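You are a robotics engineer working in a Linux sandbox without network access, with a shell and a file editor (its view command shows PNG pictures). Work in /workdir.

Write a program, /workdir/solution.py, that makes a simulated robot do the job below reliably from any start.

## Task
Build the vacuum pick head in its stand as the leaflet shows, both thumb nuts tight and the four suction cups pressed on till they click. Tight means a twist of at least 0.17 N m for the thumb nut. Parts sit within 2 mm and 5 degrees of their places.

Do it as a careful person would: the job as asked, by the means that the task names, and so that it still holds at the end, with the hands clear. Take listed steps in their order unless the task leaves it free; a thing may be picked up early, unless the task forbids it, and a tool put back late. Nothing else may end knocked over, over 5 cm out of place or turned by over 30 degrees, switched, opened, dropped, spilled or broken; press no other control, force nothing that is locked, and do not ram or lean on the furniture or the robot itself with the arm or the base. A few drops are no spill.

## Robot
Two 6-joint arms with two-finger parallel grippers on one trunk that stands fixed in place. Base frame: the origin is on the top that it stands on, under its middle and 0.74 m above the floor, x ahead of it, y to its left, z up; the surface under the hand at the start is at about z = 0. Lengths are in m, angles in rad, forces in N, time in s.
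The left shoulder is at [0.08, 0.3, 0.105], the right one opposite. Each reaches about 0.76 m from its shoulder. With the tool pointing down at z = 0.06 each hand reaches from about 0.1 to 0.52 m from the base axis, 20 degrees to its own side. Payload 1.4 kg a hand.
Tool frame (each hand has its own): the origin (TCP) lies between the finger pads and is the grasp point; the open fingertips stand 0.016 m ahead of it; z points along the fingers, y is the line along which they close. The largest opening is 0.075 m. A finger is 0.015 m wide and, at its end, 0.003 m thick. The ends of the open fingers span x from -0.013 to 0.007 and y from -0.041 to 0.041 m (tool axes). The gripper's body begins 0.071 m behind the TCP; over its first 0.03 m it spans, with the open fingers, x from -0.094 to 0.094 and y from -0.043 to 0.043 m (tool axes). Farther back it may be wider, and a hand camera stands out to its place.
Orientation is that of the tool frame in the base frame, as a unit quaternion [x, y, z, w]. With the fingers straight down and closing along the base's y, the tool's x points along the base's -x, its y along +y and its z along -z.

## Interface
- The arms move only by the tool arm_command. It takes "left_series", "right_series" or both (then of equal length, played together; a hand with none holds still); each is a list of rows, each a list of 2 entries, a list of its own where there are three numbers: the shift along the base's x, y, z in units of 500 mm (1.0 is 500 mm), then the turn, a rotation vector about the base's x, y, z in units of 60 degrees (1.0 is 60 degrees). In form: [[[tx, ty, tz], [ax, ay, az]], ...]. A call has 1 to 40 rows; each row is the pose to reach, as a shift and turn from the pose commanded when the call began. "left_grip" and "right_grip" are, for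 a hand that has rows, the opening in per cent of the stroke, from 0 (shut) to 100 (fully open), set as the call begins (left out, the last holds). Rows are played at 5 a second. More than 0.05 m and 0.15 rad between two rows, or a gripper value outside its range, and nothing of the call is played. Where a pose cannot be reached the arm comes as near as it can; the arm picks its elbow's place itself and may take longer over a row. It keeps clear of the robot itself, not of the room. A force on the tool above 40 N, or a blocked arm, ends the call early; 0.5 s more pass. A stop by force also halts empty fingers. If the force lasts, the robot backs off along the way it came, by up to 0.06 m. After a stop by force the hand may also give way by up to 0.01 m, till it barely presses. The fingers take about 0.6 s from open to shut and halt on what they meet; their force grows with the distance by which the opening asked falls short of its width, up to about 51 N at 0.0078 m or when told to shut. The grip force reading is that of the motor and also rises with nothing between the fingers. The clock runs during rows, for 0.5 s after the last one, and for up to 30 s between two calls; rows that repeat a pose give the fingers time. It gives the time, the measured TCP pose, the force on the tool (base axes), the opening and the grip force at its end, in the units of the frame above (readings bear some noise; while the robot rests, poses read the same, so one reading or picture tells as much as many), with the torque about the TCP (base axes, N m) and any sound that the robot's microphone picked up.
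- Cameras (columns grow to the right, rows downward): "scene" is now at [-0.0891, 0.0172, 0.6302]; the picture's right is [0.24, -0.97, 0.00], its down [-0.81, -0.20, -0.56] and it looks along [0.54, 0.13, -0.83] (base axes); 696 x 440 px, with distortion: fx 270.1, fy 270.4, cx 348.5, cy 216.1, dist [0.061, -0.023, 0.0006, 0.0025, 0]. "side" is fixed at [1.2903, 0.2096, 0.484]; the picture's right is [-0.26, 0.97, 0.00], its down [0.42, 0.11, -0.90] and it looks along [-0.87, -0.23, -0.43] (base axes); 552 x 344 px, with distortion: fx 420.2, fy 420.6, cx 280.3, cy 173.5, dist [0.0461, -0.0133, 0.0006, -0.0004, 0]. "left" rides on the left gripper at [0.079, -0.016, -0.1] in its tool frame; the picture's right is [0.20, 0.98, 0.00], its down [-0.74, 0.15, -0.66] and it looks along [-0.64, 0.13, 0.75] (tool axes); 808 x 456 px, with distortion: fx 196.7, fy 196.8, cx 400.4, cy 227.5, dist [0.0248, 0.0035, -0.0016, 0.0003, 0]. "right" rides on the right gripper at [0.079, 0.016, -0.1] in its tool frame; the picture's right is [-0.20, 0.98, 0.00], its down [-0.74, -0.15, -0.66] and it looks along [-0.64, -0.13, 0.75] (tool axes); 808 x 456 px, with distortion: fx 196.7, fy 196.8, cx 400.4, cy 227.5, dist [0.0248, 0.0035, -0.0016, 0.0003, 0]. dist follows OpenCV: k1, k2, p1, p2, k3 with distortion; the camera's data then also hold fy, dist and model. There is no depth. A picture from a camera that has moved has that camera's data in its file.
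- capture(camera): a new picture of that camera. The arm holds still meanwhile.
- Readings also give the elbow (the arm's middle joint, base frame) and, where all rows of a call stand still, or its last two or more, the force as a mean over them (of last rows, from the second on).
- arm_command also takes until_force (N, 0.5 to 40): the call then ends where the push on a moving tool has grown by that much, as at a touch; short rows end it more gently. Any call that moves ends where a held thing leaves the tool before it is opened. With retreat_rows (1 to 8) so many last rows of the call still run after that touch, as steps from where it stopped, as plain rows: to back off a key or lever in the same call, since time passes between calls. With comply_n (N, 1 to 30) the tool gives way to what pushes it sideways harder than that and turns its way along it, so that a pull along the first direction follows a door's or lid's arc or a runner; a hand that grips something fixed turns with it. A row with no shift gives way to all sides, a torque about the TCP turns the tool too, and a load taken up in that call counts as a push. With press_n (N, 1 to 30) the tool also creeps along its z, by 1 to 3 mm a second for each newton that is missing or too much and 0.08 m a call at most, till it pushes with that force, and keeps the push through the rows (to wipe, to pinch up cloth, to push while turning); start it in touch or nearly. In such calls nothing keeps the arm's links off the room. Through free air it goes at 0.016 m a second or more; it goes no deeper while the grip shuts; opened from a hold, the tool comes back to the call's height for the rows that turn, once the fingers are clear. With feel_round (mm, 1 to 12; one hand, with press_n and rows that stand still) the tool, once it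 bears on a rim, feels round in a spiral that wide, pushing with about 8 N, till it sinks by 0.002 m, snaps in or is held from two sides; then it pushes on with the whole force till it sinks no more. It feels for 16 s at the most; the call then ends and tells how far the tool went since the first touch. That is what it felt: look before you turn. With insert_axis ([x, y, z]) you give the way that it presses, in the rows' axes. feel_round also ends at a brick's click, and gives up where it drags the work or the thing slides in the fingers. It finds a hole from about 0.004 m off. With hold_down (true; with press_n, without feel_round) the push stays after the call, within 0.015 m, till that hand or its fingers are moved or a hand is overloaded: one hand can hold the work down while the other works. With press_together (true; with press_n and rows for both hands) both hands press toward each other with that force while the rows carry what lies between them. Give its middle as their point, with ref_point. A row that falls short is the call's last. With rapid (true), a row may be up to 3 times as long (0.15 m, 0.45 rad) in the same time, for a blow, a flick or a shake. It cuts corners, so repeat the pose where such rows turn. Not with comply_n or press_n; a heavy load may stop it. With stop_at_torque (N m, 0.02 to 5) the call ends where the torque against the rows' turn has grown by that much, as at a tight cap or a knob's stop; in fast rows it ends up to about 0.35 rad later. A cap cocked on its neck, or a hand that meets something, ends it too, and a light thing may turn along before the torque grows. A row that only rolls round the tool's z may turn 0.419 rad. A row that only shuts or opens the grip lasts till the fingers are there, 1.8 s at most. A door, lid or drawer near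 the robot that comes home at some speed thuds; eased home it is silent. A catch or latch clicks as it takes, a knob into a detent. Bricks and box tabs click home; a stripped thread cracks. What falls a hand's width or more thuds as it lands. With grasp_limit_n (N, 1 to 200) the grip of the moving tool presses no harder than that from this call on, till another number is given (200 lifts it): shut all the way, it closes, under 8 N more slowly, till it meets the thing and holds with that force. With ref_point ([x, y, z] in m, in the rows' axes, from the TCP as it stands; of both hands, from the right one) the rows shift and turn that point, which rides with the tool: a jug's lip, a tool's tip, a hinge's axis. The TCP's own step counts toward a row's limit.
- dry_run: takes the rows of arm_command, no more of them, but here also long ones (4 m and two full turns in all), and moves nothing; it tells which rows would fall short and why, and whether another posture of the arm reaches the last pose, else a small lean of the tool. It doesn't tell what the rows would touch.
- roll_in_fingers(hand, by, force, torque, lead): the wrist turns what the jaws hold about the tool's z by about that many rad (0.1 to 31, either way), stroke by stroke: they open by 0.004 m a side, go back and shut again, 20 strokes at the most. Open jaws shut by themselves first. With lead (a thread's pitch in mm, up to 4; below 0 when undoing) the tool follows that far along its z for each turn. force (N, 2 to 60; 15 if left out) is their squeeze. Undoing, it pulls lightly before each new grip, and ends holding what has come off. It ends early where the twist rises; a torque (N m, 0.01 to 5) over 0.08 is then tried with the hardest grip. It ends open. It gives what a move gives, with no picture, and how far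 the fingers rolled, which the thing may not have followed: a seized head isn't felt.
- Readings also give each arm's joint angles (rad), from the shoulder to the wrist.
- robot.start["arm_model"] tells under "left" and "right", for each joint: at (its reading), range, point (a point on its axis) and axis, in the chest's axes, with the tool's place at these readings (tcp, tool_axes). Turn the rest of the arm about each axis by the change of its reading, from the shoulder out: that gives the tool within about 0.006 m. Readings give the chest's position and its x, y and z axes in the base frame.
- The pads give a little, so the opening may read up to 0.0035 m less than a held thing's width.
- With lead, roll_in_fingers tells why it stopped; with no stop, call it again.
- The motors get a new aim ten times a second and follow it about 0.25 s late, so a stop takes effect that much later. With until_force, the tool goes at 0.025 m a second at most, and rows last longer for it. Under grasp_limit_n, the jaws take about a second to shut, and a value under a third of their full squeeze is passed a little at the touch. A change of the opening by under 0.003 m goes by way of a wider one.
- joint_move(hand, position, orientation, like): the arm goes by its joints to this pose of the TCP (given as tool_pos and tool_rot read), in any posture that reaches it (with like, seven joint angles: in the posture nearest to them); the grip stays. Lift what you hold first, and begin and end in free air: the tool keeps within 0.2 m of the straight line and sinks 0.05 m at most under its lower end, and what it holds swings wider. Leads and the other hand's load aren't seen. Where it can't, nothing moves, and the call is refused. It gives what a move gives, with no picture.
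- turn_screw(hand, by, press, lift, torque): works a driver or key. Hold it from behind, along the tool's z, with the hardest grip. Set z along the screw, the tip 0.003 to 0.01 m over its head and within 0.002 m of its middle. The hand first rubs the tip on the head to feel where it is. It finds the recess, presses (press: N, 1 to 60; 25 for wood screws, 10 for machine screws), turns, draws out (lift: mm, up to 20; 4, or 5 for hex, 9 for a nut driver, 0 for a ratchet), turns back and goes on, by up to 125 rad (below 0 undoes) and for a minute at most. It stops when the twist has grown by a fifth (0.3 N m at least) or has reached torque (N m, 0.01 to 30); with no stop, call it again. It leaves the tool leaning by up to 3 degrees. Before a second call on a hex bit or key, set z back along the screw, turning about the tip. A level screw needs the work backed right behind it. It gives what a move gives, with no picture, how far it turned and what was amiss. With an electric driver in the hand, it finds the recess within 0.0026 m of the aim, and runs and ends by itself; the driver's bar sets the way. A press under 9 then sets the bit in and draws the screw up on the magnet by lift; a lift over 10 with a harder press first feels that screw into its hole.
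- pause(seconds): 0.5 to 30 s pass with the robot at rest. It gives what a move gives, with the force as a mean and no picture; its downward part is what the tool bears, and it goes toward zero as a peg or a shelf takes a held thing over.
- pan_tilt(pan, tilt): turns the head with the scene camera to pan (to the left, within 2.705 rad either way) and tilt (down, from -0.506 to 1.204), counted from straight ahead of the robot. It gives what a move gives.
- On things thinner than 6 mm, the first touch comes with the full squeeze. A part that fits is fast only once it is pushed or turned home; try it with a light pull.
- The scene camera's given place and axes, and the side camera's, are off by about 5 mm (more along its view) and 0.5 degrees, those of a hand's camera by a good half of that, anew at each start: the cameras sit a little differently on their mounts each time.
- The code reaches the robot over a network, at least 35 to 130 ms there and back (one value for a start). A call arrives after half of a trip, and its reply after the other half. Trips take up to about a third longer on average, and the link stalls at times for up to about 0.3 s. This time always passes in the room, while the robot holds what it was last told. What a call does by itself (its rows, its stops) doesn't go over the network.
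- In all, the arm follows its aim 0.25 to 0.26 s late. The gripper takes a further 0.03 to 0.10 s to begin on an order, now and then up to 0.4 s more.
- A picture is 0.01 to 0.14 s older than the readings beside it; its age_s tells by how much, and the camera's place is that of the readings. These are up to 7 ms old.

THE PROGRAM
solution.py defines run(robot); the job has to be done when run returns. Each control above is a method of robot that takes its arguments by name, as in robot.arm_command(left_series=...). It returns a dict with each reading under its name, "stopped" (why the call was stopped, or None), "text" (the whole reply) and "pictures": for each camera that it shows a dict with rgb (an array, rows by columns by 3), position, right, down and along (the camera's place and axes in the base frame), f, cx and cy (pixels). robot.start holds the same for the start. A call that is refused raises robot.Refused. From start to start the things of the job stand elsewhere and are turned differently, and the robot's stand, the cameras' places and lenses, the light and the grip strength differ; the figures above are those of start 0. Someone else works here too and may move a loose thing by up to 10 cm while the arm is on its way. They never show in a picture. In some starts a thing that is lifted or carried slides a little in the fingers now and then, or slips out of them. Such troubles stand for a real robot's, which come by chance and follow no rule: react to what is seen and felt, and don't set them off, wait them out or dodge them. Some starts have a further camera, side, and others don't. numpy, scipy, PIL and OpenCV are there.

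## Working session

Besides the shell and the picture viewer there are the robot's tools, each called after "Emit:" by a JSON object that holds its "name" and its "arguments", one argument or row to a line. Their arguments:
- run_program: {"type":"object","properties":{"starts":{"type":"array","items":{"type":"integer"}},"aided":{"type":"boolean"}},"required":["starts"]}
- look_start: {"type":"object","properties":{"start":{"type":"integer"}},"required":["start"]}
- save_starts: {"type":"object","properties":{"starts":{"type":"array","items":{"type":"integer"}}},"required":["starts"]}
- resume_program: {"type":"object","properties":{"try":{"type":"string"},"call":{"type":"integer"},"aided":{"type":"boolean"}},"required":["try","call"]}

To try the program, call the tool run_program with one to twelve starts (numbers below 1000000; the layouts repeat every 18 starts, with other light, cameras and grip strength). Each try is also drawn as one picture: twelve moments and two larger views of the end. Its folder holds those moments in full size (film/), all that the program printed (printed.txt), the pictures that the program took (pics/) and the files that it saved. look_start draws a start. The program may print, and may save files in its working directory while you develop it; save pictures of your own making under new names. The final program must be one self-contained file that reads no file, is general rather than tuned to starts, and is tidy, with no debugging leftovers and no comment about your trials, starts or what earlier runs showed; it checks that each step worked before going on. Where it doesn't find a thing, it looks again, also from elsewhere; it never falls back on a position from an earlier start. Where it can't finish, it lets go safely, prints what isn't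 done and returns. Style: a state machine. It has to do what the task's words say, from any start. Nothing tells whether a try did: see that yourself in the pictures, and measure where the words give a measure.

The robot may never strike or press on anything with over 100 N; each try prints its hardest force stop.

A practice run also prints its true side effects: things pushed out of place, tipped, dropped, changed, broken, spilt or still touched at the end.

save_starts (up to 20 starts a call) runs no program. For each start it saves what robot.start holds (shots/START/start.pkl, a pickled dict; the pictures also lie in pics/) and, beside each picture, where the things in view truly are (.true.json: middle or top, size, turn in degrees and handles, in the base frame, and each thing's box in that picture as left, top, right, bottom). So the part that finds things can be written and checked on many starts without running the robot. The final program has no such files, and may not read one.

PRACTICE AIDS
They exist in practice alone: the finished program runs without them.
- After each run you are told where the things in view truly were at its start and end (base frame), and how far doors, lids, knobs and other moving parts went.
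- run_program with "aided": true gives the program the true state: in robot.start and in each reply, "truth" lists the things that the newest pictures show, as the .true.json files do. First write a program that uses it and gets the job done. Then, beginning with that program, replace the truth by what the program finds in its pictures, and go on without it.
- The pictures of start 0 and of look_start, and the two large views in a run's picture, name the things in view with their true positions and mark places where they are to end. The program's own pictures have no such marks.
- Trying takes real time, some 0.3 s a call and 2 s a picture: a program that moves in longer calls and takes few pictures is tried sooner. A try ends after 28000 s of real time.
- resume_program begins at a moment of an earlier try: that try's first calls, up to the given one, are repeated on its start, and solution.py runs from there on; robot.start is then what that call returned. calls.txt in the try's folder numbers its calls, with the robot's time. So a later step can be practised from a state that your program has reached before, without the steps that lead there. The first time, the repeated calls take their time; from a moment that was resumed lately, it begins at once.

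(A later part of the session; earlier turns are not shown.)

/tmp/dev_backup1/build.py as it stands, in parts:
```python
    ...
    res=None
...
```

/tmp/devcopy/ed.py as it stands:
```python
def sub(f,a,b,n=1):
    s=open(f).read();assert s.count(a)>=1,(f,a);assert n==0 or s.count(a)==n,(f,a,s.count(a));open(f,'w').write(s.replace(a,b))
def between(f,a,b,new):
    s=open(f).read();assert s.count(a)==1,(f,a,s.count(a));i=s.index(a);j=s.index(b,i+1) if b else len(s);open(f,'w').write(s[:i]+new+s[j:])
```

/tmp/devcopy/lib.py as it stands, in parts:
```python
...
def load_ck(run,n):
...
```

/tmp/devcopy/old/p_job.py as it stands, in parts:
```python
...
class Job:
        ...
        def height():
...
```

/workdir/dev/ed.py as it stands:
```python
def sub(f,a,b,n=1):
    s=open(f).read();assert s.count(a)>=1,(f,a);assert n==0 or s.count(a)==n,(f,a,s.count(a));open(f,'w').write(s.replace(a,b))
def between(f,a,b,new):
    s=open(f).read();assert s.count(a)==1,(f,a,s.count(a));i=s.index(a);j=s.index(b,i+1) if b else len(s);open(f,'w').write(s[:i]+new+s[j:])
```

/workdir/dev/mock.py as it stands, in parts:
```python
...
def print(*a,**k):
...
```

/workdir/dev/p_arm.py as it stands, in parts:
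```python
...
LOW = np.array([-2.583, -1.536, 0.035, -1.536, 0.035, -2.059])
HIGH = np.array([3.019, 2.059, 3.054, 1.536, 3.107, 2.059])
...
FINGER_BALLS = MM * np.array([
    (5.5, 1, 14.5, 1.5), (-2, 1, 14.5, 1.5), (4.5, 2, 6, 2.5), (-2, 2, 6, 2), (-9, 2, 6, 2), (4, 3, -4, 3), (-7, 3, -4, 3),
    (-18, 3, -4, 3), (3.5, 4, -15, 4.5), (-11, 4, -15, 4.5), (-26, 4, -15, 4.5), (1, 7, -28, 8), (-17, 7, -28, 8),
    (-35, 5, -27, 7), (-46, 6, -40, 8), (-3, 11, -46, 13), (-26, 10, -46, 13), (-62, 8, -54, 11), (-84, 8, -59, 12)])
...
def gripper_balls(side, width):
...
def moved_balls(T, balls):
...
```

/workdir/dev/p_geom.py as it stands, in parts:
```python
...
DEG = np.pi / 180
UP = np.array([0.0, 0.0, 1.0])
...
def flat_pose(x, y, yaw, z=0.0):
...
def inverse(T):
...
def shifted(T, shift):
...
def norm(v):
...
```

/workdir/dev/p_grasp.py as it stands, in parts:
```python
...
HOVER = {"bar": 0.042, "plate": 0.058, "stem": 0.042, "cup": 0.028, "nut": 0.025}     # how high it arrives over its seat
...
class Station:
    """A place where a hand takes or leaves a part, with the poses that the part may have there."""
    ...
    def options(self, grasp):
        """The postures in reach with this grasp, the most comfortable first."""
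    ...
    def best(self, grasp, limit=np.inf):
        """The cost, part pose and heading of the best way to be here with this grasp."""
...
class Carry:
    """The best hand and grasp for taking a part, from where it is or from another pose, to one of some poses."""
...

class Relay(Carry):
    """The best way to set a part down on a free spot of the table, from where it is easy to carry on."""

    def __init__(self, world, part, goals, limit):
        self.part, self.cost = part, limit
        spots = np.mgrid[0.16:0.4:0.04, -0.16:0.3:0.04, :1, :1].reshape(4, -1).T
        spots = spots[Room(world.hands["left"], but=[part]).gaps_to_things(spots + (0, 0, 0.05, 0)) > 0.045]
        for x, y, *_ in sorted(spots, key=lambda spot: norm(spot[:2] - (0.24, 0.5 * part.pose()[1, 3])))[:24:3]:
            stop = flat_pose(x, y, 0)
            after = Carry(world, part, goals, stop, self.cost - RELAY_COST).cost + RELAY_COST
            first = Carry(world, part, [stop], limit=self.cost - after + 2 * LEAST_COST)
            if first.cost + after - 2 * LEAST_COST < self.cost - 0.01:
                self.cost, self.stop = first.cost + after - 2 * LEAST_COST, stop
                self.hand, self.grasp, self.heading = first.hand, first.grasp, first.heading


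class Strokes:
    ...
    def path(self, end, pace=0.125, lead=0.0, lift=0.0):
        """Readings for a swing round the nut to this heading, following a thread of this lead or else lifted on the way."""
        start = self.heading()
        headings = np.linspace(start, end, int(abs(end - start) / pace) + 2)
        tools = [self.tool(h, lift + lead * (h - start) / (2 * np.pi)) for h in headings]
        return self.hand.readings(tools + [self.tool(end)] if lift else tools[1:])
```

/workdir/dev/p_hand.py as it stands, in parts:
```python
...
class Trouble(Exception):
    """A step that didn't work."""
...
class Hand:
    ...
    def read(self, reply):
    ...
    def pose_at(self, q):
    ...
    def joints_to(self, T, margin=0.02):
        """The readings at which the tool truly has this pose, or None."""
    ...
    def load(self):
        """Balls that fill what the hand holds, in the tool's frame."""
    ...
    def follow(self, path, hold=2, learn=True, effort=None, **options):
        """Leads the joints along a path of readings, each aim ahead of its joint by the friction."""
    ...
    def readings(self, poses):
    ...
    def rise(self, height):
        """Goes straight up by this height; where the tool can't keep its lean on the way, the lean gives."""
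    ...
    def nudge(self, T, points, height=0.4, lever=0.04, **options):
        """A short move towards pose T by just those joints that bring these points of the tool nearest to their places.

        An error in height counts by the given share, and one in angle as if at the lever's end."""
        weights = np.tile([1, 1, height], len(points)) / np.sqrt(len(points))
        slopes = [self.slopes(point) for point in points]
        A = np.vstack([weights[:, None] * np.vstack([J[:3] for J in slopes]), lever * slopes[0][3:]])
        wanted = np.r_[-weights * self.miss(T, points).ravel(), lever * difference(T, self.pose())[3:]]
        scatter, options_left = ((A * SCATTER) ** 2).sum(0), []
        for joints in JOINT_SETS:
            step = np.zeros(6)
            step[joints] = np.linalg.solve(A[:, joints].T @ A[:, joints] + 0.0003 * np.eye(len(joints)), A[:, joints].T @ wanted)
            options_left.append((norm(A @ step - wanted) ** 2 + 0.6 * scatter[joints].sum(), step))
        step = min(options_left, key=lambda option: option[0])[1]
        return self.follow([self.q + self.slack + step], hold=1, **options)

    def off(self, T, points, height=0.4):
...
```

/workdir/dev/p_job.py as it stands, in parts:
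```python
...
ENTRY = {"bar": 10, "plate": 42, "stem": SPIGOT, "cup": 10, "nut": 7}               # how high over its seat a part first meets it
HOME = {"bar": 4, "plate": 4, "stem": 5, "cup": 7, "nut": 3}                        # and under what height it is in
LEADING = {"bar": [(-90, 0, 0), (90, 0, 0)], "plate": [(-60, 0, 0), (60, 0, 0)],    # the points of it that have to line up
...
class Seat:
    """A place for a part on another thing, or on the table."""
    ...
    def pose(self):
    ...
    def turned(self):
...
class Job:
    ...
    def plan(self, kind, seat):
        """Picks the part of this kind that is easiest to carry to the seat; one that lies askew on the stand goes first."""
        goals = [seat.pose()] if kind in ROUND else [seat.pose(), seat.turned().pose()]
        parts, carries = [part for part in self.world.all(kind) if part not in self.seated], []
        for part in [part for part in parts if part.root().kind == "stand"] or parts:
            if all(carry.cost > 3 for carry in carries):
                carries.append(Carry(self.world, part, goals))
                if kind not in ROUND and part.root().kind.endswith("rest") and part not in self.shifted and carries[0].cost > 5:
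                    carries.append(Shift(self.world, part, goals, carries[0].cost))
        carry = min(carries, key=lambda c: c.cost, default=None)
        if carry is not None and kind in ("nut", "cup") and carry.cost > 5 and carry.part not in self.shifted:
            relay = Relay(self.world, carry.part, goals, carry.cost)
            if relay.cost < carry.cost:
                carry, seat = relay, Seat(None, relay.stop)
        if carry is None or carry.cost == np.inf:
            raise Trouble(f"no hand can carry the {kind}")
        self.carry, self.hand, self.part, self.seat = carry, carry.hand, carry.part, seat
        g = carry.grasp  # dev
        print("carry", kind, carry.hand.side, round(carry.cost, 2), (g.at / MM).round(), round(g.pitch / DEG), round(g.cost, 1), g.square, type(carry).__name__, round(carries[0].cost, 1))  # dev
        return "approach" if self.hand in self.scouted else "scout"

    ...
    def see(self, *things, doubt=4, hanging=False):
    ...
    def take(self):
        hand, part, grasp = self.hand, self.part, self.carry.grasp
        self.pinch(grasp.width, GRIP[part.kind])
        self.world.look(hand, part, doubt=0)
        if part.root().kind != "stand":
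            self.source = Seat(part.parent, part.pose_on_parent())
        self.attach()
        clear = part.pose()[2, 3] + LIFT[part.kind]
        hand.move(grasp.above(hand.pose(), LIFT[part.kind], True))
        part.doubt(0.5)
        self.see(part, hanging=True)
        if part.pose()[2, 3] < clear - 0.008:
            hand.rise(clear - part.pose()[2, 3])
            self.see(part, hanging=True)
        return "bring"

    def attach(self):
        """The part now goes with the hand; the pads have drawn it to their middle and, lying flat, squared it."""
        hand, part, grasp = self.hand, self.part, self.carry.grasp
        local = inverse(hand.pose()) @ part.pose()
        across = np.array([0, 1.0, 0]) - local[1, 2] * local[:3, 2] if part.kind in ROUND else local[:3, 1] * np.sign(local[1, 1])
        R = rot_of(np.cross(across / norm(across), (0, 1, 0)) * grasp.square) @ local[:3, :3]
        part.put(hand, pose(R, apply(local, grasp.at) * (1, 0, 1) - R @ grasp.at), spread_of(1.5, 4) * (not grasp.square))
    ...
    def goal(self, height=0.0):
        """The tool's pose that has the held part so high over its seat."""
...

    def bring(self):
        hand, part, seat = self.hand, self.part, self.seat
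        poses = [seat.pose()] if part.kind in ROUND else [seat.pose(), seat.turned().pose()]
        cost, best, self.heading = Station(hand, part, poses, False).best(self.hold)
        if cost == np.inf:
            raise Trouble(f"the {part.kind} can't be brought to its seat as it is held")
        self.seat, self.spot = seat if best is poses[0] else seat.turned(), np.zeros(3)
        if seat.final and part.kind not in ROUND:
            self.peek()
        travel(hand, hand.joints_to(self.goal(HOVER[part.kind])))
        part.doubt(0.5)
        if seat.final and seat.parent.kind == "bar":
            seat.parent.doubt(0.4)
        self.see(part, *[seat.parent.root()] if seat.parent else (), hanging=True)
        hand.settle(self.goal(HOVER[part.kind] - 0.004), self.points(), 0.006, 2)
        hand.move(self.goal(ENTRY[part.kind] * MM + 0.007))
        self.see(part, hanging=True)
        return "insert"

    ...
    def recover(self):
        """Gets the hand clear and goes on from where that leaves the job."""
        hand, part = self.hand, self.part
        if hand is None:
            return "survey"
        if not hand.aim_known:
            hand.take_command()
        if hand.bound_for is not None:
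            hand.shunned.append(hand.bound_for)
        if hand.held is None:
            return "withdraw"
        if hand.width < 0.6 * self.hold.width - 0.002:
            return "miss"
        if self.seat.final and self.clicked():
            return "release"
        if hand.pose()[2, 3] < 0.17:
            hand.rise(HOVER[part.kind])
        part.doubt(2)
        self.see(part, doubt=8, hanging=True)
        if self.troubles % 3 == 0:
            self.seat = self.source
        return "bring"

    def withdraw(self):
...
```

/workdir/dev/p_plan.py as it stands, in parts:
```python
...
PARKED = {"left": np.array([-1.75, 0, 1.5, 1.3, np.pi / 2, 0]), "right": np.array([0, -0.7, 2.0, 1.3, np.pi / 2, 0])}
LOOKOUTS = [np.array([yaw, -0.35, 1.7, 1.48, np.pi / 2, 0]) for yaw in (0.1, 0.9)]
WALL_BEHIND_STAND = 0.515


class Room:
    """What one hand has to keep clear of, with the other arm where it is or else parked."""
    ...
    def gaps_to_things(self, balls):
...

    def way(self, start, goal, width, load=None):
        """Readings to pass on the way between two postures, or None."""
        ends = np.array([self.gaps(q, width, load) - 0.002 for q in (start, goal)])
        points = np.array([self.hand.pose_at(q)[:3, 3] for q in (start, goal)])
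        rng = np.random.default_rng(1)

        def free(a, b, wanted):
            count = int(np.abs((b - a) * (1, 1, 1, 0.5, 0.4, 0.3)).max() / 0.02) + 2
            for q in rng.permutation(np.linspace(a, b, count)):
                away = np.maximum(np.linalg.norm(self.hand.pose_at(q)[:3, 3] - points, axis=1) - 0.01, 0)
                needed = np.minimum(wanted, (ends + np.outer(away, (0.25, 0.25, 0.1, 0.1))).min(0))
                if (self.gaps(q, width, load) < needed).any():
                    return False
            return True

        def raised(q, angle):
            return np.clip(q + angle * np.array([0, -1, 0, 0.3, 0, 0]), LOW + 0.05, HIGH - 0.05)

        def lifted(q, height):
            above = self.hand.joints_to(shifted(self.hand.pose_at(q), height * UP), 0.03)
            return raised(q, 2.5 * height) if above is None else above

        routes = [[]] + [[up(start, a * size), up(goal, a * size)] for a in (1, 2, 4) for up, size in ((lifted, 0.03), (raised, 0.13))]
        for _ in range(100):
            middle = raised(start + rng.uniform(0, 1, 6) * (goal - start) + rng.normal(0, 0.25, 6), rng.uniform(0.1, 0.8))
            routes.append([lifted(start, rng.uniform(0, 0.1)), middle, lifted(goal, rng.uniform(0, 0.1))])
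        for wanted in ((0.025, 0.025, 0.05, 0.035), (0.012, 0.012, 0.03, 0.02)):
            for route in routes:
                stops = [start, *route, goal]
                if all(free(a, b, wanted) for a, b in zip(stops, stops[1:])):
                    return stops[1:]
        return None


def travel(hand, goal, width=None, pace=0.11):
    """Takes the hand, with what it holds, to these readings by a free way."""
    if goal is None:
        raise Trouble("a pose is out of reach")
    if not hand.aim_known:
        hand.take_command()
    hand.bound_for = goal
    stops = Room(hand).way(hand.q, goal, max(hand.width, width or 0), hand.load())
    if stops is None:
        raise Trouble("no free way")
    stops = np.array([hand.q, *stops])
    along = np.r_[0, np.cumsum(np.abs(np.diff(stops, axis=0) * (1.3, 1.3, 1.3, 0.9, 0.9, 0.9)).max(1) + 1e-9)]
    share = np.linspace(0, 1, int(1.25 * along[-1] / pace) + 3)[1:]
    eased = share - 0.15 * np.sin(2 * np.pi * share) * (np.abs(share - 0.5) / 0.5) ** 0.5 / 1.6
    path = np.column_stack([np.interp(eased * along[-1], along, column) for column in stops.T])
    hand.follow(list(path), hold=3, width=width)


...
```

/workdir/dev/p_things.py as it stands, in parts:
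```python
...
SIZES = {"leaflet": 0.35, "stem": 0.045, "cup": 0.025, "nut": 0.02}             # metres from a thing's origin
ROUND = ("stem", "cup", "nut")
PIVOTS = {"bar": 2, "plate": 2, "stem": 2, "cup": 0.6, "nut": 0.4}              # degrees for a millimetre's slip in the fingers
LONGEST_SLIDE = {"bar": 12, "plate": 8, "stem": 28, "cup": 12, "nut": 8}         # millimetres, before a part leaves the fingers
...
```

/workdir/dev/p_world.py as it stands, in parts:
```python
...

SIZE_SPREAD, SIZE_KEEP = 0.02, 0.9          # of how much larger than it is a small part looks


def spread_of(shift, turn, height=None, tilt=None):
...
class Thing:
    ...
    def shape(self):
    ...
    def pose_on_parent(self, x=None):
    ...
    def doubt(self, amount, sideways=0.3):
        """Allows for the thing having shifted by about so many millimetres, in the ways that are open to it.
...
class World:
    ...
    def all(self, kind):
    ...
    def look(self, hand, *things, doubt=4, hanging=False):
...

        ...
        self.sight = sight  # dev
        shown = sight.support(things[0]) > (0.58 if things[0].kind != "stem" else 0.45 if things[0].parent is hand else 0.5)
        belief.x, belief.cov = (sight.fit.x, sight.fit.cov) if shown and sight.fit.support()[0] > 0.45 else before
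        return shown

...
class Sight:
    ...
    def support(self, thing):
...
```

```bash
cd /workdir/dev; cat > t_way2.py <<'E'
exec(open('lib.py').read())
for n in (309,311,313,315):
    job,_=load_ck('028_start225',n);w=job.world;h=job.hand;part=job.part;seat=job.seat
    st=Station(h,part,[seat.pose()],False);grasp=job.hold;print(n,st.best(grasp)[0], part.pose_on_parent()[:3,3])
    for cost, part_pose, heading, tool, low, high in st.options(grasp):
        gaps = part.shape.gaps(moved_balls(inverse(part_pose) @ tool, gripper_balls(h.side, grasp.width + 0.004)))
        print('  ',round(cost,2),round(heading/DEG),gaps.min().round(4),gaps[2*len(FINGER_BALLS):].min().round(4),st.room.gaps(low,.036),st.room.gaps(high,.036))
E
OMP_NUM_THREADS=1 python3 t_way2.py
```

```text
309 1.5614119339314794 [-0.0033 -0.0001  0.0179]
   0.89 193 0.0017 0.056 [0.0097 0.0154 0.0819 0.0517] [0.0165 0.036  0.0858 0.0615]
   0.91 -47 0.0017 0.056 [-0.0009  0.0039  0.1371  0.1062] [0.0129 0.0251 0.1382 0.1172]
   1.27 -37 0.0017 0.056 [0.0022 0.0059 0.1344 0.1087] [0.0137 0.0287 0.1355 0.1195]
   1.3 183 0.0017 0.056 [0.0097 0.0183 0.0677 0.0417] [0.0169 0.0399 0.0785 0.0464]
311 2.8385760601349546 [-0.0031 -0.0001  0.0177]
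   0.9 -47 0.0017 0.0557 [-0.0015  0.0032  0.1385  0.1077] [0.0123 0.0245 0.1395 0.1187]
   1.23 -37 0.0017 0.0557 [0.0021 0.0054 0.1359 0.1101] [0.0132 0.0281 0.1369 0.121 ]
   3.69 183 0.0017 0.0557 [0.0095 0.0183 0.067  0.0422] [0.0168 0.0397 0.0776 0.047 ]
   5.89 193 0.0017 0.0557 [0.0095 0.0153 0.0807 0.0523] [0.0163 0.0358 0.0845 0.062 ]
313 inf [-0.0045 -0.0004  0.0195]
   0.3 184 0.0015 0.0575 [ 0.0038  0.02    0.0347 -0.0084] [ 0.0288  0.045   0.0331 -0.0114]
   0.3 194 0.0015 0.0575 [ 0.0038  0.02    0.0261 -0.0127] [ 0.0288  0.045   0.0244 -0.0123]
   0.31 174 0.0015 0.0575 [ 0.0038  0.02    0.0301 -0.0048] [ 0.0288  0.045   0.0341 -0.0099]
   0.32 4 0.0015 0.0575 [ 0.0038  0.02    0.0174 -0.0281] [ 0.0288  0.045   0.0151 -0.0272]
   0.32 204 0.0015 0.0575 [ 0.0038  0.02    0.0181 -0.0166] [ 0.0288  0.045   0.0162 -0.0142]
   0.32 -6 0.0015 0.0575 [ 0.0038  0.02    0.0107 -0.0301] [ 0.0288  0.045   0.0082 -0.0337]
   0.33 14 0.0015 0.0575 [ 0.0038  0.02    0.0254 -0.0281] [ 0.0288  0.045   0.0233 -0.0212]
   0.34 -16 0.0015 0.0575 [ 0.0038  0.02    0.0057 -0.0365] [ 0.0288  0.045  -0.0018 -0.038 ]
   0.36 214 0.0015 0.0575 [ 0.0038  0.02    0.0113 -0.0211] [ 0.0288  0.045   0.0092 -0.0152]
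   0.36 164 0.0015 0.0575 [ 0.0038  0.02    0.0241 -0.0015] [ 0.0288  0.045   0.027  -0.0079]
   0.4 24 0.0015 0.0575 [ 0.0038  0.02    0.034  -0.0256] [ 0.0288  0.045   0.0322 -0.0164]
   0.43 224 0.0015 0.0575 [ 0.0038  0.02    0.0058 -0.0251] [ 0.0288  0.045  -0.0012 -0.016 ]
   0.52 154 0.0015 0.0575 [0.0038 0.02   0.019  0.0019] [ 0.0288  0.045   0.0206 -0.0055]
   0.62 34 0.0015 0.0575 [ 0.0038  0.02    0.0429 -0.0214] [ 0.0288  0.045   0.0395 -0.0158]
   0.86 144 0.0015 0.0575 [0.0038 0.02   0.0151 0.0043] [ 0.0288  0.045   0.0143 -0.0028]
   1.1 44 0.0015 0.0575 [ 0.0038  0.02    0.0516 -0.0167] [ 0.0288  0.045   0.046  -0.0146]
   1.48 134 0.0015 0.0575 [ 0.0038  0.02   -0.0034  0.0068] [ 0.0288  0.045  -0.0053  0.    ]
   1.93 54 0.0015 0.0575 [ 0.0038  0.02    0.0426 -0.0128] [ 0.0288  0.045   0.0481 -0.0126]
   2.39 124 0.0015 0.0575 [ 0.0038  0.02   -0.0189  0.0031] [ 0.0288  0.045  -0.0175  0.0029]
   3.03 64 0.0015 0.0575 [ 0.0038  0.02    0.0265 -0.0084] [ 0.0288  0.045   0.0372 -0.0115]
   3.45 114 0.0015 0.0575 [ 0.0038  0.02   -0.0224 -0.0033] [ 0.0288  0.045  -0.0167 -0.0056]
   4.12 74 0.0015 0.0575 [ 0.0038  0.02    0.0148 -0.0047] [ 0.0288  0.045   0.0267 -0.01  ]
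   4.4 104 0.0015 0.0575 [ 0.0038  0.02   -0.0118 -0.0075] [ 0.0288  0.045  -0.0035 -0.0027]
   4.84 84 0.0015 0.0575 [ 0.0038  0.02    0.0098 -0.0014] [ 0.0288  0.045   0.0224 -0.0079]
   4.94 94 0.0015 0.0575 [0.0038 0.02   0.0072 0.002 ] [ 0.0288  0.045   0.0138 -0.0055]
315 inf [-0.0046 -0.0005  0.0194]
   0.3 184 0.0015 0.0574 [ 0.0037  0.0193  0.0355 -0.0079] [ 0.0287  0.0443  0.0339 -0.0111]
   0.3 194 0.0015 0.0574 [ 0.0037  0.0193  0.0268 -0.0122] [ 0.0287  0.0443  0.025  -0.0119]
   0.31 174 0.0015 0.0574 [ 0.0037  0.0193  0.0306 -0.0044] [ 0.0287  0.0443  0.0342 -0.0097]
   0.32 4 0.0015 0.0574 [ 0.0037  0.0193  0.0174 -0.0286] [ 0.0287  0.0443  0.015  -0.0274]
   0.32 204 0.0015 0.0574 [ 0.0037  0.0193  0.0187 -0.0161] [ 0.0287  0.0443  0.0167 -0.0138]
   0.32 -6 0.0015 0.0574 [ 0.0037  0.0193  0.0106 -0.0297] [ 0.0287  0.0443  0.0079 -0.0339]
   0.33 14 0.0015 0.0574 [ 0.0037  0.0193  0.0256 -0.0284] [ 0.0287  0.0443  0.0233 -0.0212]
   0.34 -16 0.0015 0.0574 [ 0.0037  0.0193  0.0058 -0.0358] [ 0.0287  0.0443 -0.0019 -0.0384]
   0.36 214 0.0015 0.0574 [ 0.0037  0.0193  0.0117 -0.0205] [ 0.0287  0.0443  0.0096 -0.0149]
   0.36 164 0.0015 0.0574 [ 0.0037  0.0193  0.0248 -0.0012] [ 0.0287  0.0443  0.0272 -0.0077]
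   0.4 24 0.0015 0.0574 [ 0.0037  0.0193  0.0343 -0.0259] [ 0.0287  0.0443  0.0323 -0.0165]
   0.44 224 0.0015 0.0574 [ 0.0037  0.0193  0.0064 -0.0246] [ 0.0287  0.0443 -0.0008 -0.0157]
   0.51 154 0.0015 0.0574 [0.0037 0.0193 0.0199 0.0022] [ 0.0287  0.0443  0.021  -0.0053]
   0.63 34 0.0015 0.0574 [ 0.0037  0.0193  0.0433 -0.0215] [ 0.0287  0.0443  0.0397 -0.0159]
   0.85 144 0.0015 0.0574 [0.0037 0.0193 0.0161 0.0045] [ 0.0287  0.0443  0.0126 -0.0027]
   1.12 44 0.0015 0.0574 [ 0.0037  0.0193  0.0522 -0.0166] [ 0.0287  0.0443  0.0463 -0.0147]
   1.45 134 0.0015 0.0574 [ 0.0037  0.0193 -0.0056  0.007 ] [ 0.0287  0.0443 -0.0074  0.0001]
   1.96 54 0.0015 0.0574 [ 0.0037  0.0193  0.0424 -0.0127] [ 0.0287  0.0443  0.0474 -0.0126]
   2.34 124 0.0015 0.0574 [ 0.0037  0.0193 -0.0214  0.001 ] [ 0.0287  0.0443 -0.0198  0.0023]
   3.05 64 0.0015 0.0574 [ 0.0037  0.0193  0.0262 -0.0082] [ 0.0287  0.0443  0.0366 -0.0114]
   3.37 114 0.0015 0.0574 [ 0.0037  0.0193 -0.0247 -0.0045] [ 0.0287  0.0443 -0.0185 -0.0062]
   4.12 74 0.0015 0.0574 [ 0.0037  0.0193  0.0142 -0.0044] [ 0.0287  0.0443  0.026  -0.0099]
   4.32 104 0.0015 0.0574 [ 0.0037  0.0193 -0.0132 -0.0086] [ 0.0287  0.0443 -0.0053 -0.0031]
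   4.81 84 0.0015 0.0574 [ 0.0037  0.0193  0.009  -0.0011] [ 0.0287  0.0443  0.0215 -0.0078]
   4.87 94 0.0015 0.0574 [0.0037 0.0193 0.0067 0.0024] [ 0.0287  0.0443  0.0128 -0.0053]
```

```bash
cd /workdir/dev; python3 - <<'E'
from ed import *
between('p_plan.py','    def way(self, start, goal','\n\ndef travel(','''    def way(self, start, goal, width, load=None):
        """Readings to pass on the way between two postures, or None."""
        ends = np.array([self.gaps(q, width, load) - 0.002 for q in (start, goal)])
        points = np.array([self.hand.pose_at(q)[:3, 3] for q in (start, goal)])
        rng = np.random.default_rng(1)

        def free(a, b, wanted):
            count = int(np.abs((b - a) * (1, 1, 1, 0.5, 0.4, 0.3)).max() / 0.02) + 2
            for q in rng.permutation(np.linspace(a, b, count)):
                away = np.maximum(np.linalg.norm(self.hand.pose_at(q)[:3, 3] - points, axis=1) - 0.01, 0)
                needed = np.minimum(wanted, (ends + np.outer(away, (0.25, 0.25, 0.1, 0.1))).min(0))
                if (self.gaps(q, width, load) < needed).any():
                    return False
            return True

        def raised(q, angle):
            return np.clip(q + angle * np.array([0, -1, 0, 0.3, 0, 0]), LOW + 0.05, HIGH - 0.05)

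        def lifted(q, height):
            above = self.hand.joints_to(shifted(self.hand.pose_at(q), height * UP), 0.03)
            return raised(q, 2.5 * height) if above is None else above

        def way_out(q):
            """Short moves that lead from a narrow place into the open."""
            stops = [q]
            while len(stops) < 6 and (self.gaps(stops[-1], width, load) < WIDE_GAPS).any():
                tries = [raised(stops[-1] + rng.normal(0, 0.08, 6), rng.uniform(0, 0.25)) for _ in range(60)]
                tries.sort(key=lambda q: -(self.gaps(q, width, load) / WIDE_GAPS).min())
                stops.append(next((q for q in tries if free(stops[-1], q, NARROW_GAPS)), stops[-1]))
            return stops

        def routes(a, b):
            yield []
            for size, (up, unit) in product((1, 2, 4), ((lifted, 0.03), (raised, 0.13))):
                yield [up(a, size * unit), up(b, size * unit)]
            for _ in range(100):
                middle = raised(a + rng.uniform(0, 1, 6) * (b - a) + rng.normal(0, 0.25, 6), rng.uniform(0.1, 0.8))
                yield [lifted(a, rng.uniform(0, 0.1)), middle, lifted(b, rng.uniform(0, 0.1))]
            yield [np.r_[q[0], PARKED["right"][1:]] for q in (a, b)]

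        for wanted, roundabout in ((WIDE_GAPS, False), (NARROW_GAPS, False), (NARROW_GAPS, True), (NARROW_GAPS, True)):
            first, last = (way_out(q) if roundabout else [q] for q in (start, goal))
            for route in routes(first[-1], last[-1]):
                stops = [first[-1], *route, last[-1]]
                if all(free(a, b, wanted) for a, b in zip(stops, stops[1:])):
                    return first[1:] + route + last[::-1]
        return None
''')
sub('p_plan.py','WALL_BEHIND_STAND = 0.515\n','WALL_BEHIND_STAND = 0.515\nWIDE_GAPS, NARROW_GAPS = (0.025, 0.025, 0.05, 0.035), (0.012, 0.012, 0.03, 0.02)\n')
E
cat > t_way.py <<'E'
exec(open('lib.py').read())
for n in (309,311):
    job,_=load_ck('028_start225',n);w=job.world;h=job.hand;part=job.part;seat=job.seat
    st=Station(h,part,[seat.pose()],False);cost,best,job.heading=st.best(job.hold);print(cost,job.heading/DEG)
    job.spot=np.zeros(3);g=h.joints_to(job.goal(.025));r=Room(h);load=h.load()
    t=time.time();S=r.way(h.q,g,h.width,load);print(time.time()-t)
    if S is not None:
        for q in S: print(q,h.pose_at(q)[:3,3],r.gaps(q,h.width,load))
import re
L=open('/workdir/runs/028_start218/trace.txt').read().split('\n');print('\n'.join(L[712:718]))
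E
OMP_NUM_THREADS=1 python3 t_way.py
```

```text
1.5614119339314794 193.08114323484477
3.5077943801879883
[ 2.3135 -0.1664  2.2085  1.2262  1.6206 -0.554 ] [-0.0221 -0.1653  0.072 ] [0.0554 0.0464 0.0464 0.0442]
[ 2.3433 -0.2326  2.0778  1.2677  1.5122 -0.7494] [-0.0568 -0.1528  0.107 ] [0.0903 0.0818 0.0738 0.0765]
[ 2.3433 -0.7526  2.0778  1.4237  1.5122 -0.7494] [-0.0154 -0.1969  0.1782] [0.159  0.1285 0.0669 0.0442]
[ 1.3385 -0.0172  1.1636  1.3364  2.0389 -1.7773] [0.248  0.0117 0.3685] [0.3494 0.151  0.1783 0.1465]
[ 1.3385  0.5028  1.1636  1.1804  2.0389 -1.7773] [0.279  0.126  0.1783] [0.0967 0.0884 0.1407 0.1269]
[ 1.5182  0.5868  1.1778  1.2325  2.0037 -1.8743] [0.1939 0.1548 0.1288] [0.0223 0.0113 0.0858 0.0615]
2.8385760601349546 -36.91559663236751
2.264939785003662
[ 2.3353 -0.0962  2.1357  1.1023  1.7156 -0.452 ] [-0.0487 -0.1255  0.0697] [0.0521 0.0445 0.0542 0.0582]
[ 2.3353 -0.6162  2.1357  1.2583  1.7156 -0.452 ] [-0.0193 -0.1578  0.1555] [0.1358 0.1325 0.0477 0.0396]
[ 0.8903 -0.0428  0.863   1.486   1.0646  1.7255] [0.1532 0.0084 0.4495] [0.4301 0.1511 0.1753 0.1459]
[0.8903 0.4772 0.863  1.3924 1.0646 1.7255] [0.2519 0.1255 0.2721] [0.1774 0.141  0.1821 0.1604]
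[1.0275 0.7189 0.9696 1.3968 1.1044 1.6934] [0.2028 0.1529 0.1285] [0.0172 0.0113 0.1362 0.121 ]
nut at 0.69
=== choose #338 t698 real1546
carry nut left 4.45 [0. 0. 6.] -25 0.9 True Carry 4.5
=== approach #338 t698 real1576
approach: no free way
=== recover #338 t698 real1642
```

```bash
cd /workdir/dev; cat > t_way.py <<'E'
exec(open('lib.py').read())
job,st=load_ck('028_start218',338);w=job.world;h=job.hand;print(st,h.side,h.q,h.bound_for,job.part.pose()[:3,3])
r=Room(h);g=h.bound_for;print(r.gaps(g,.036))
t=time.time();S=r.way(h.q,g,.036);print(time.time()-t)
if S is not None:
    for q in S: print(q,h.pose_at(q)[:3,3],r.gaps(q,.036))
E
OMP_NUM_THREADS=1 python3 t_way.py; sed -n '717,740p' /workdir/runs/028_start218/trace.txt | cut -c1-170
```

```text
withdraw left [ 0.4455  0.0599  1.7587  1.3007  1.4926 -1.5907] [ 0.4511 -0.078   2.4041  1.199   1.4116  0.311 ] [0.1148 0.225  0.    ]
[0.0148 0.0466 0.0274 0.0096]
5.436494588851929
[ 0.4455 -0.1413  1.7587  1.361   1.4926 -1.5907] [0.3099 0.2141 0.174 ] [0.0679 0.1045 0.1632 0.144 ]
[ 0.8597 -0.5338  1.6358  1.4404  1.0886  0.1206] [0.0991 0.1233 0.2888] [0.2651 0.1408 0.0876 0.0789]
[ 0.4507 -0.0988  2.3789  1.245   1.4117  0.3107] [0.1201 0.2247 0.0537] [0.024  0.0564 0.0255 0.0089]
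[ 0.4511 -0.078   2.4041  1.199   1.4116  0.311 ] [0.1201 0.2247 0.0439] [0.0148 0.0466 0.0274 0.0096]
approach: no free way
=== recover #338 t698 real1642
=== withdraw #338 t698 real1642
  #339 t729 l n1 p[331.9 203.1 126.3] dq[-1 -5 -6 1 -1 -1] lag[-3 -5 -5 1 8 -8] F[-0 0 -2] w34.0
  #340 t730 l n2 p[331.9 203.1 126.3] dq[0 0 0 0 0 0] lag[-3 -5 -5 1 8 -8] F[-0 0 -2] w34.0 {'grasp_limit_n': 200}
  #341 t732 l n8 p[331.7 202.8 166.5] dq[-3 9 -170 158 0 -5] lag[-3 21 -17 7 7 -7] F[-4 1 -3] w34.0
=== survey #341 t732 real1670
  #343 t744 l n37 p[5.7 590.4 202.4] dq[-2198 -62 -86 -161 83 1592] lag[-1 -13 -11 -13 7 17] F[0 2 -1] w34.0
  board 1.72 [0.251 0.049] 43
  nut 1.56 [0.116 0.226] 0
=== choose #344 t744 real1689
carry nut left 8.17 [0. 0. 6.] -10 0.5 True Carry 8.2
=== approach #344 t744 real1834
  #345 t782 l n38 p[117.9 224.3 46.0] dq[2297 -383 996 -144 -89 461] lag[-5 -1 14 -15 -10 -2] F[3 0 2] w35.7
  #346 LOOK l True sup0.91 z2.7 jump[1.7 -0.6 0.2][-0.0 -0.3 0.2] nu0.8 cpu1.3
      sees nut s0.76 at[116.7 226.1 0.0] up[0.0 0.0] yaw0.0 x[1.1 -0.2 0.0 0.0 0.0 0.1] true[122 228 8] yaw-36.0 tilt0 err[-5.3 -1.9 0.0]
  #347 t784 l n2 p[118.2 226.1 39.3] dq[-9 10 25 -27 -1 -19] lag[-11 18 9 -14 -7 -19] F[-1 -1 2] w35.7
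      nudge[-0.0 -2.3 7.5] -> [-1.5 0.1 0.6] [-0.0 -0.1 0.2]
  #348 t786 l n5 p[119.6 226.1 21.2] dq[-4 51 48 -92 2 -7] lag[-8 9 15 -16 -0 -16] F[-0 -1 3] w35.7
      miss[-0.1 0.1 0.5] [0.1 0.3 -0.0]
  #349 LOOK l True sup0.83 z2.6 jump[1.4 -0.4 0.1][-0.2 -0.2 -0.3] nu0.7 cpu1.2
      sees nut s0.68 at[116.8 226.4 0.0] up[0.0 0.0] yaw-0.0 x[1.1 0.1 0.0 0.0 0.0 -0.2] true[122 228 8] yaw-36.0 tilt0 err[-5.2 -1.6 0.0]
  #350 t788 l n2 p[119.1 226.8 19.8] dq[3 9 5 -1 -2 1] lag[-7 15 5 -11 1 -14] F[-0 -0 1] w35.7
      nudge[1.1 -0.6 1.6] -> [-0.9 0.6 0.2] [0.3 0.8 -0.3]
```

```bash
cd /workdir/dev; python3 - <<'E'
from ed import *
sub('p_job.py','HOME = {"bar": 4, "plate": 4, "stem": 5, "cup": 7, "nut": 3}  ','HOME = {"bar": 4, "plate": 9, "stem": 5, "cup": 4, "nut": 3}  ')
sub('p_hand.py','''        return self.follow([self.q + self.slack + step], hold=1, **options)
''','''        shares = np.linspace(0, 1, min(int(np.abs(step).max() / 0.006), 3) + 2)[1:]
        return self.follow([self.q + self.slack + share * step for share in shares], hold=1, **options)
''')
sub('p_grasp.py','''        return self.hand.readings(tools + [self.tool(end)] if lift else tools[1:])''',
'''        return self.hand.readings(tools + [self.tool(end, share * lift) for share in (0.6, 0.3, 0)] if lift else tools[1:])''')
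between('p_grasp.py','class Relay(Carry):','            after = Carry(world, part, goals, stop','''def free_spots(world, part):
    """Some poses on the open table for a part that can stand there."""
    spots = np.mgrid[0.16:0.4:0.04, -0.16:0.3:0.04, :1, :1].reshape(4, -1).T
    spots = spots[Room(world.hands["left"], but=[part]).gaps_to_things(spots + (0, 0, 0.05, 0)) > 0.045]
    spots = sorted(spots[:, :2], key=lambda spot: norm(spot - (0.24, 0.5 * part.pose()[1, 3])))
    return [flat_pose(x, y, 0) for x, y in spots[:24:3] if part.kind in STANDING]


class Relay(Carry):
    """The best way to set a part down on a free spot of the table, from where it is easy to carry on."""

    def __init__(self, world, part, goals, limit):
        self.part, self.cost = part, limit
        for stop in free_spots(world, part):
''')
sub('p_things.py','ROUND = ("stem", "cup", "nut")\n','ROUND, STANDING = ("stem", "cup", "nut"), ("cup", "nut")\n')
sub('p_job.py','kind in ("nut", "cup") and carry.cost','kind in STANDING and carry.cost')
sub('p_job.py','''        part.doubt(0.5)
        self.see(part, hanging=True)
        if part.pose()[2, 3] < clear - 0.008:
            hand.rise(clear - part.pose()[2, 3])
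            self.see(part, hanging=True)
        return "bring"
''','''        part.doubt(0.5)
        self.hoist(clear, 4)
        return "bring"

    def hoist(self, height, doubt):
        """Raises the hand till the part is seen to hang at this height."""
        for seen in (False, True):
            short = height - self.part.pose()[2, 3]
            if short > 0.008:
                self.hand.rise(short)
            if short > 0.008 or not seen:
                self.see(self.part, doubt=doubt, hanging=True)
''')
between('p_job.py','    def bring(self):','        if seat.final and part.kind not in ROUND:','''    def way_to(self, seat):
        """The cost of bringing the held part to this seat, the seat turned as suits that best, and the tool's heading there."""
        poses = [seat.pose()] if self.part.kind in ROUND else [seat.pose(), seat.turned().pose()]
        cost, best, heading = Station(self.hand, self.part, poses, False).best(self.hold)
        return cost, seat if best is poses[0] else seat.turned(), heading

    def bring(self):
        hand, part = self.hand, self.part
        cost, seat, self.heading = self.way_to(self.seat)
        if cost == np.inf:
            raise Trouble(f"the {part.kind} can't be brought to its seat as it is held")
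        self.seat, self.spot = seat, np.zeros(3)
''')
sub('p_job.py','''        if hand.pose()[2, 3] < 0.17:
            hand.rise(HOVER[part.kind])
        part.doubt(2)
        self.see(part, doubt=8, hanging=True)
        if self.troubles % 3 == 0:
            self.seat = self.source
        return "bring"
''','''        below = min(self.seat.pose(), self.source.pose(), key=lambda T: norm((T - part.pose())[:2, 3]))
        part.doubt(2)
        self.hoist(below[2, 3] + HOVER[part.kind] + 0.02 * self.unseen, 8)
        if self.troubles % 3 == 0:
            self.seat = self.refuge()
        return "bring"

    def refuge(self):
        """Where to set the held part down so as to take it anew: where it came from, or else on the open table."""
        seats = [self.source] + [Seat(None, spot) for spot in free_spots(self.world, self.part)]
        cost, seat, _ = min(map(self.way_to, seats), key=lambda way: way[0])
        return seat if cost < np.inf else self.seat
''')
sub('p_world.py','''        shown = sight.support(things[0]) > (0.58 if things[0].kind != "stem" else 0.45 if things[0].parent is hand else 0.5)
''','''        shown = sight.support(things[0]) > LEAST_SHOWN.get(things[0].kind, 0.58) - 0.05 * (things[0].parent is hand)
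''')
sub('p_world.py','''SIZE_SPREAD, SIZE_KEEP = 0.02, 0.9          # of how much larger than it is a small part looks
''','''SIZE_SPREAD, SIZE_KEEP = 0.02, 0.9          # of how much larger than it is a small part looks
LEAST_SHOWN = {"stem": 0.5, "plate": 0.53}  # the share of a faint outline that has to be found
''')
E
grep -h "held .* s0\.[0-5]" /workdir/runs/02[5678]_start*/trace.txt | cut -c1-150 | awk '{print $2,$3}' | sort | uniq -c; grep -h "sees plate s0\.[0-5]" /workdir/runs/02[5678]_start*/trace.txt | cut -c1-190
```

```text
      1 bar s0.40
      1 bar s0.47
      2 bar s0.59
      1 nut s0.58
      2 nut s0.59
      1 stem s0.32
      1 stem s0.47
      1 stem s0.49
      2 stem s0.50
      2 stem s0.52
      1 stem s0.53
      3 stem s0.54
      3 stem s0.55
      3 stem s0.56
      2 stem s0.57
      4 stem s0.58
      5 stem s0.59
      sees plate s0.59 at[667.8 204.2 14.0] up[0.0 0.0] yaw16.8 x[-13.6 -0.6 0.0 0.0 0.0 0.0] true[642 186 18] yaw-163.0 tilt0 err[25.8 18.2 0.0]
      sees plate s0.57 at[594.4 552.1 14.0] up[0.0 0.0] yaw83.1 x[-0.2 -0.1 0.0 0.0 0.0 0.6] true[600 550 18] yaw-97.0 tilt0 err[-5.6 2.1 0.0]
```

```bash
cd /workdir/dev; cp old/v27/p_world.py p_world.py; python3 build.py; (OMP_NUM_THREADS=1 python3 mock.py 9 0 2 > /tmp/m1.txt 2>&1 &); OMP_NUM_THREADS=1 python3 mock.py 14 11 7 > /tmp/m2.txt 2>&1; sleep 20; cat /tmp/m1.txt /tmp/m2.txt
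```

```text
2366 lines
9: bal1.2p10[0 0 5] bal1.2p10[0 0 5] str1.9p25 str1.9p25 str1.9p25 str1.8p15 str1.6p15 pll1.8p10[0 0 3] nur1.8p10 Tlp5:170^3w41 nur7.2p-25 Tlp5:170^3w34 Tlp5:170^3w41 cur2.1p25 cur2.1p20 cur2.1p15 cur1.9p10 END finish cpu104 move1016 looks156
0: bal13.0p62[30 4 5]* bal13.0p62[30 4 5]* stl2.5p45 stl2.4p45 stl2.2p40 stl2.2p35 pll7.3p50[25 1 0]* nul2.1p25 Tlp20:160^3w41 nul4.1p45 Tlp45:30^10w34 Tlp20:160^3w41 cul2.8p50 cul2.5p45 cul2.4p40 cul2.4p35 END finish cpu49 move1209 looks158
2: bal4.7p50[0 0 5] bal4.7p50[0 0 5] stl1.7p20 stl2.0p35 stl2.0p35 stl1.9p25 pll6.4p56[20 0 3] nul1.9p10 Tlp10:170^3w34 nul4.4p-20 Tlp10:170^3w34 Tlp10:170^3w34 cul1.7p15 cul1.8p15 cul1.8p10 cul1.6p10 END finish cpu37 move929 looks156
14: bal1.2p10[0 0 5] bal1.2p10[0 0 5] str1.9p30 str1.9p30 str1.9p30 str1.8p20 str1.6p15 pll2.7p5[-20  0  3] nur3.1p-15 Tlp5:170^3w41 nul5.3p45 Tlp5:170^3w34 Tlp5:170^3w41 cul2.0p20 cur2.0p20 cur1.9p15 cur1.7p10 END finish cpu104 move983 looks157
11: bal10.9p56[20 -4 5]* bal10.9p56[20 -4 5]* stl2.2p35 stl2.1p35 stl2.1p30 stl2.6p20 pll3.5p50[20 0 3] nul1.9p10 Tlp10:170^3w34 nul3.0p40 Tlp35:90^7w34 Tlp10:170^3w34 cul2.4p35 cul2.2p30 cul2.1p25 cul1.8p20 END finish cpu46 move969 looks156
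7: bal4.7p25[20 4 5]* bal4.7p25[20 4 5]* stl1.7p30 stl1.8p25 stl1.8p20 stl1.6p15 pll2.5p35[0 0 3] nul5.0p-15 Tlp5:170^3w34 nul5.7p-10 Tlp5:170^3w41 Tlp5:170^3w34 cul1.5p10 cul1.7p10 cul1.6p10 cul2.5p30 END finish cpu104 move970 looks155
```

```bash
cd /workdir/dev; mkdir -p old/v28; cp p_*.py old/v28/; python3 build.py; df -h /workdir | tail -1; free -m
```

```text
2366 lines
/dev/vda        252G  6.4G   75G   8% /
               total        used        free      shared  buff/cache   available
Mem:            3987         427        3442          13         381        3559
Swap:              0           0           0
```

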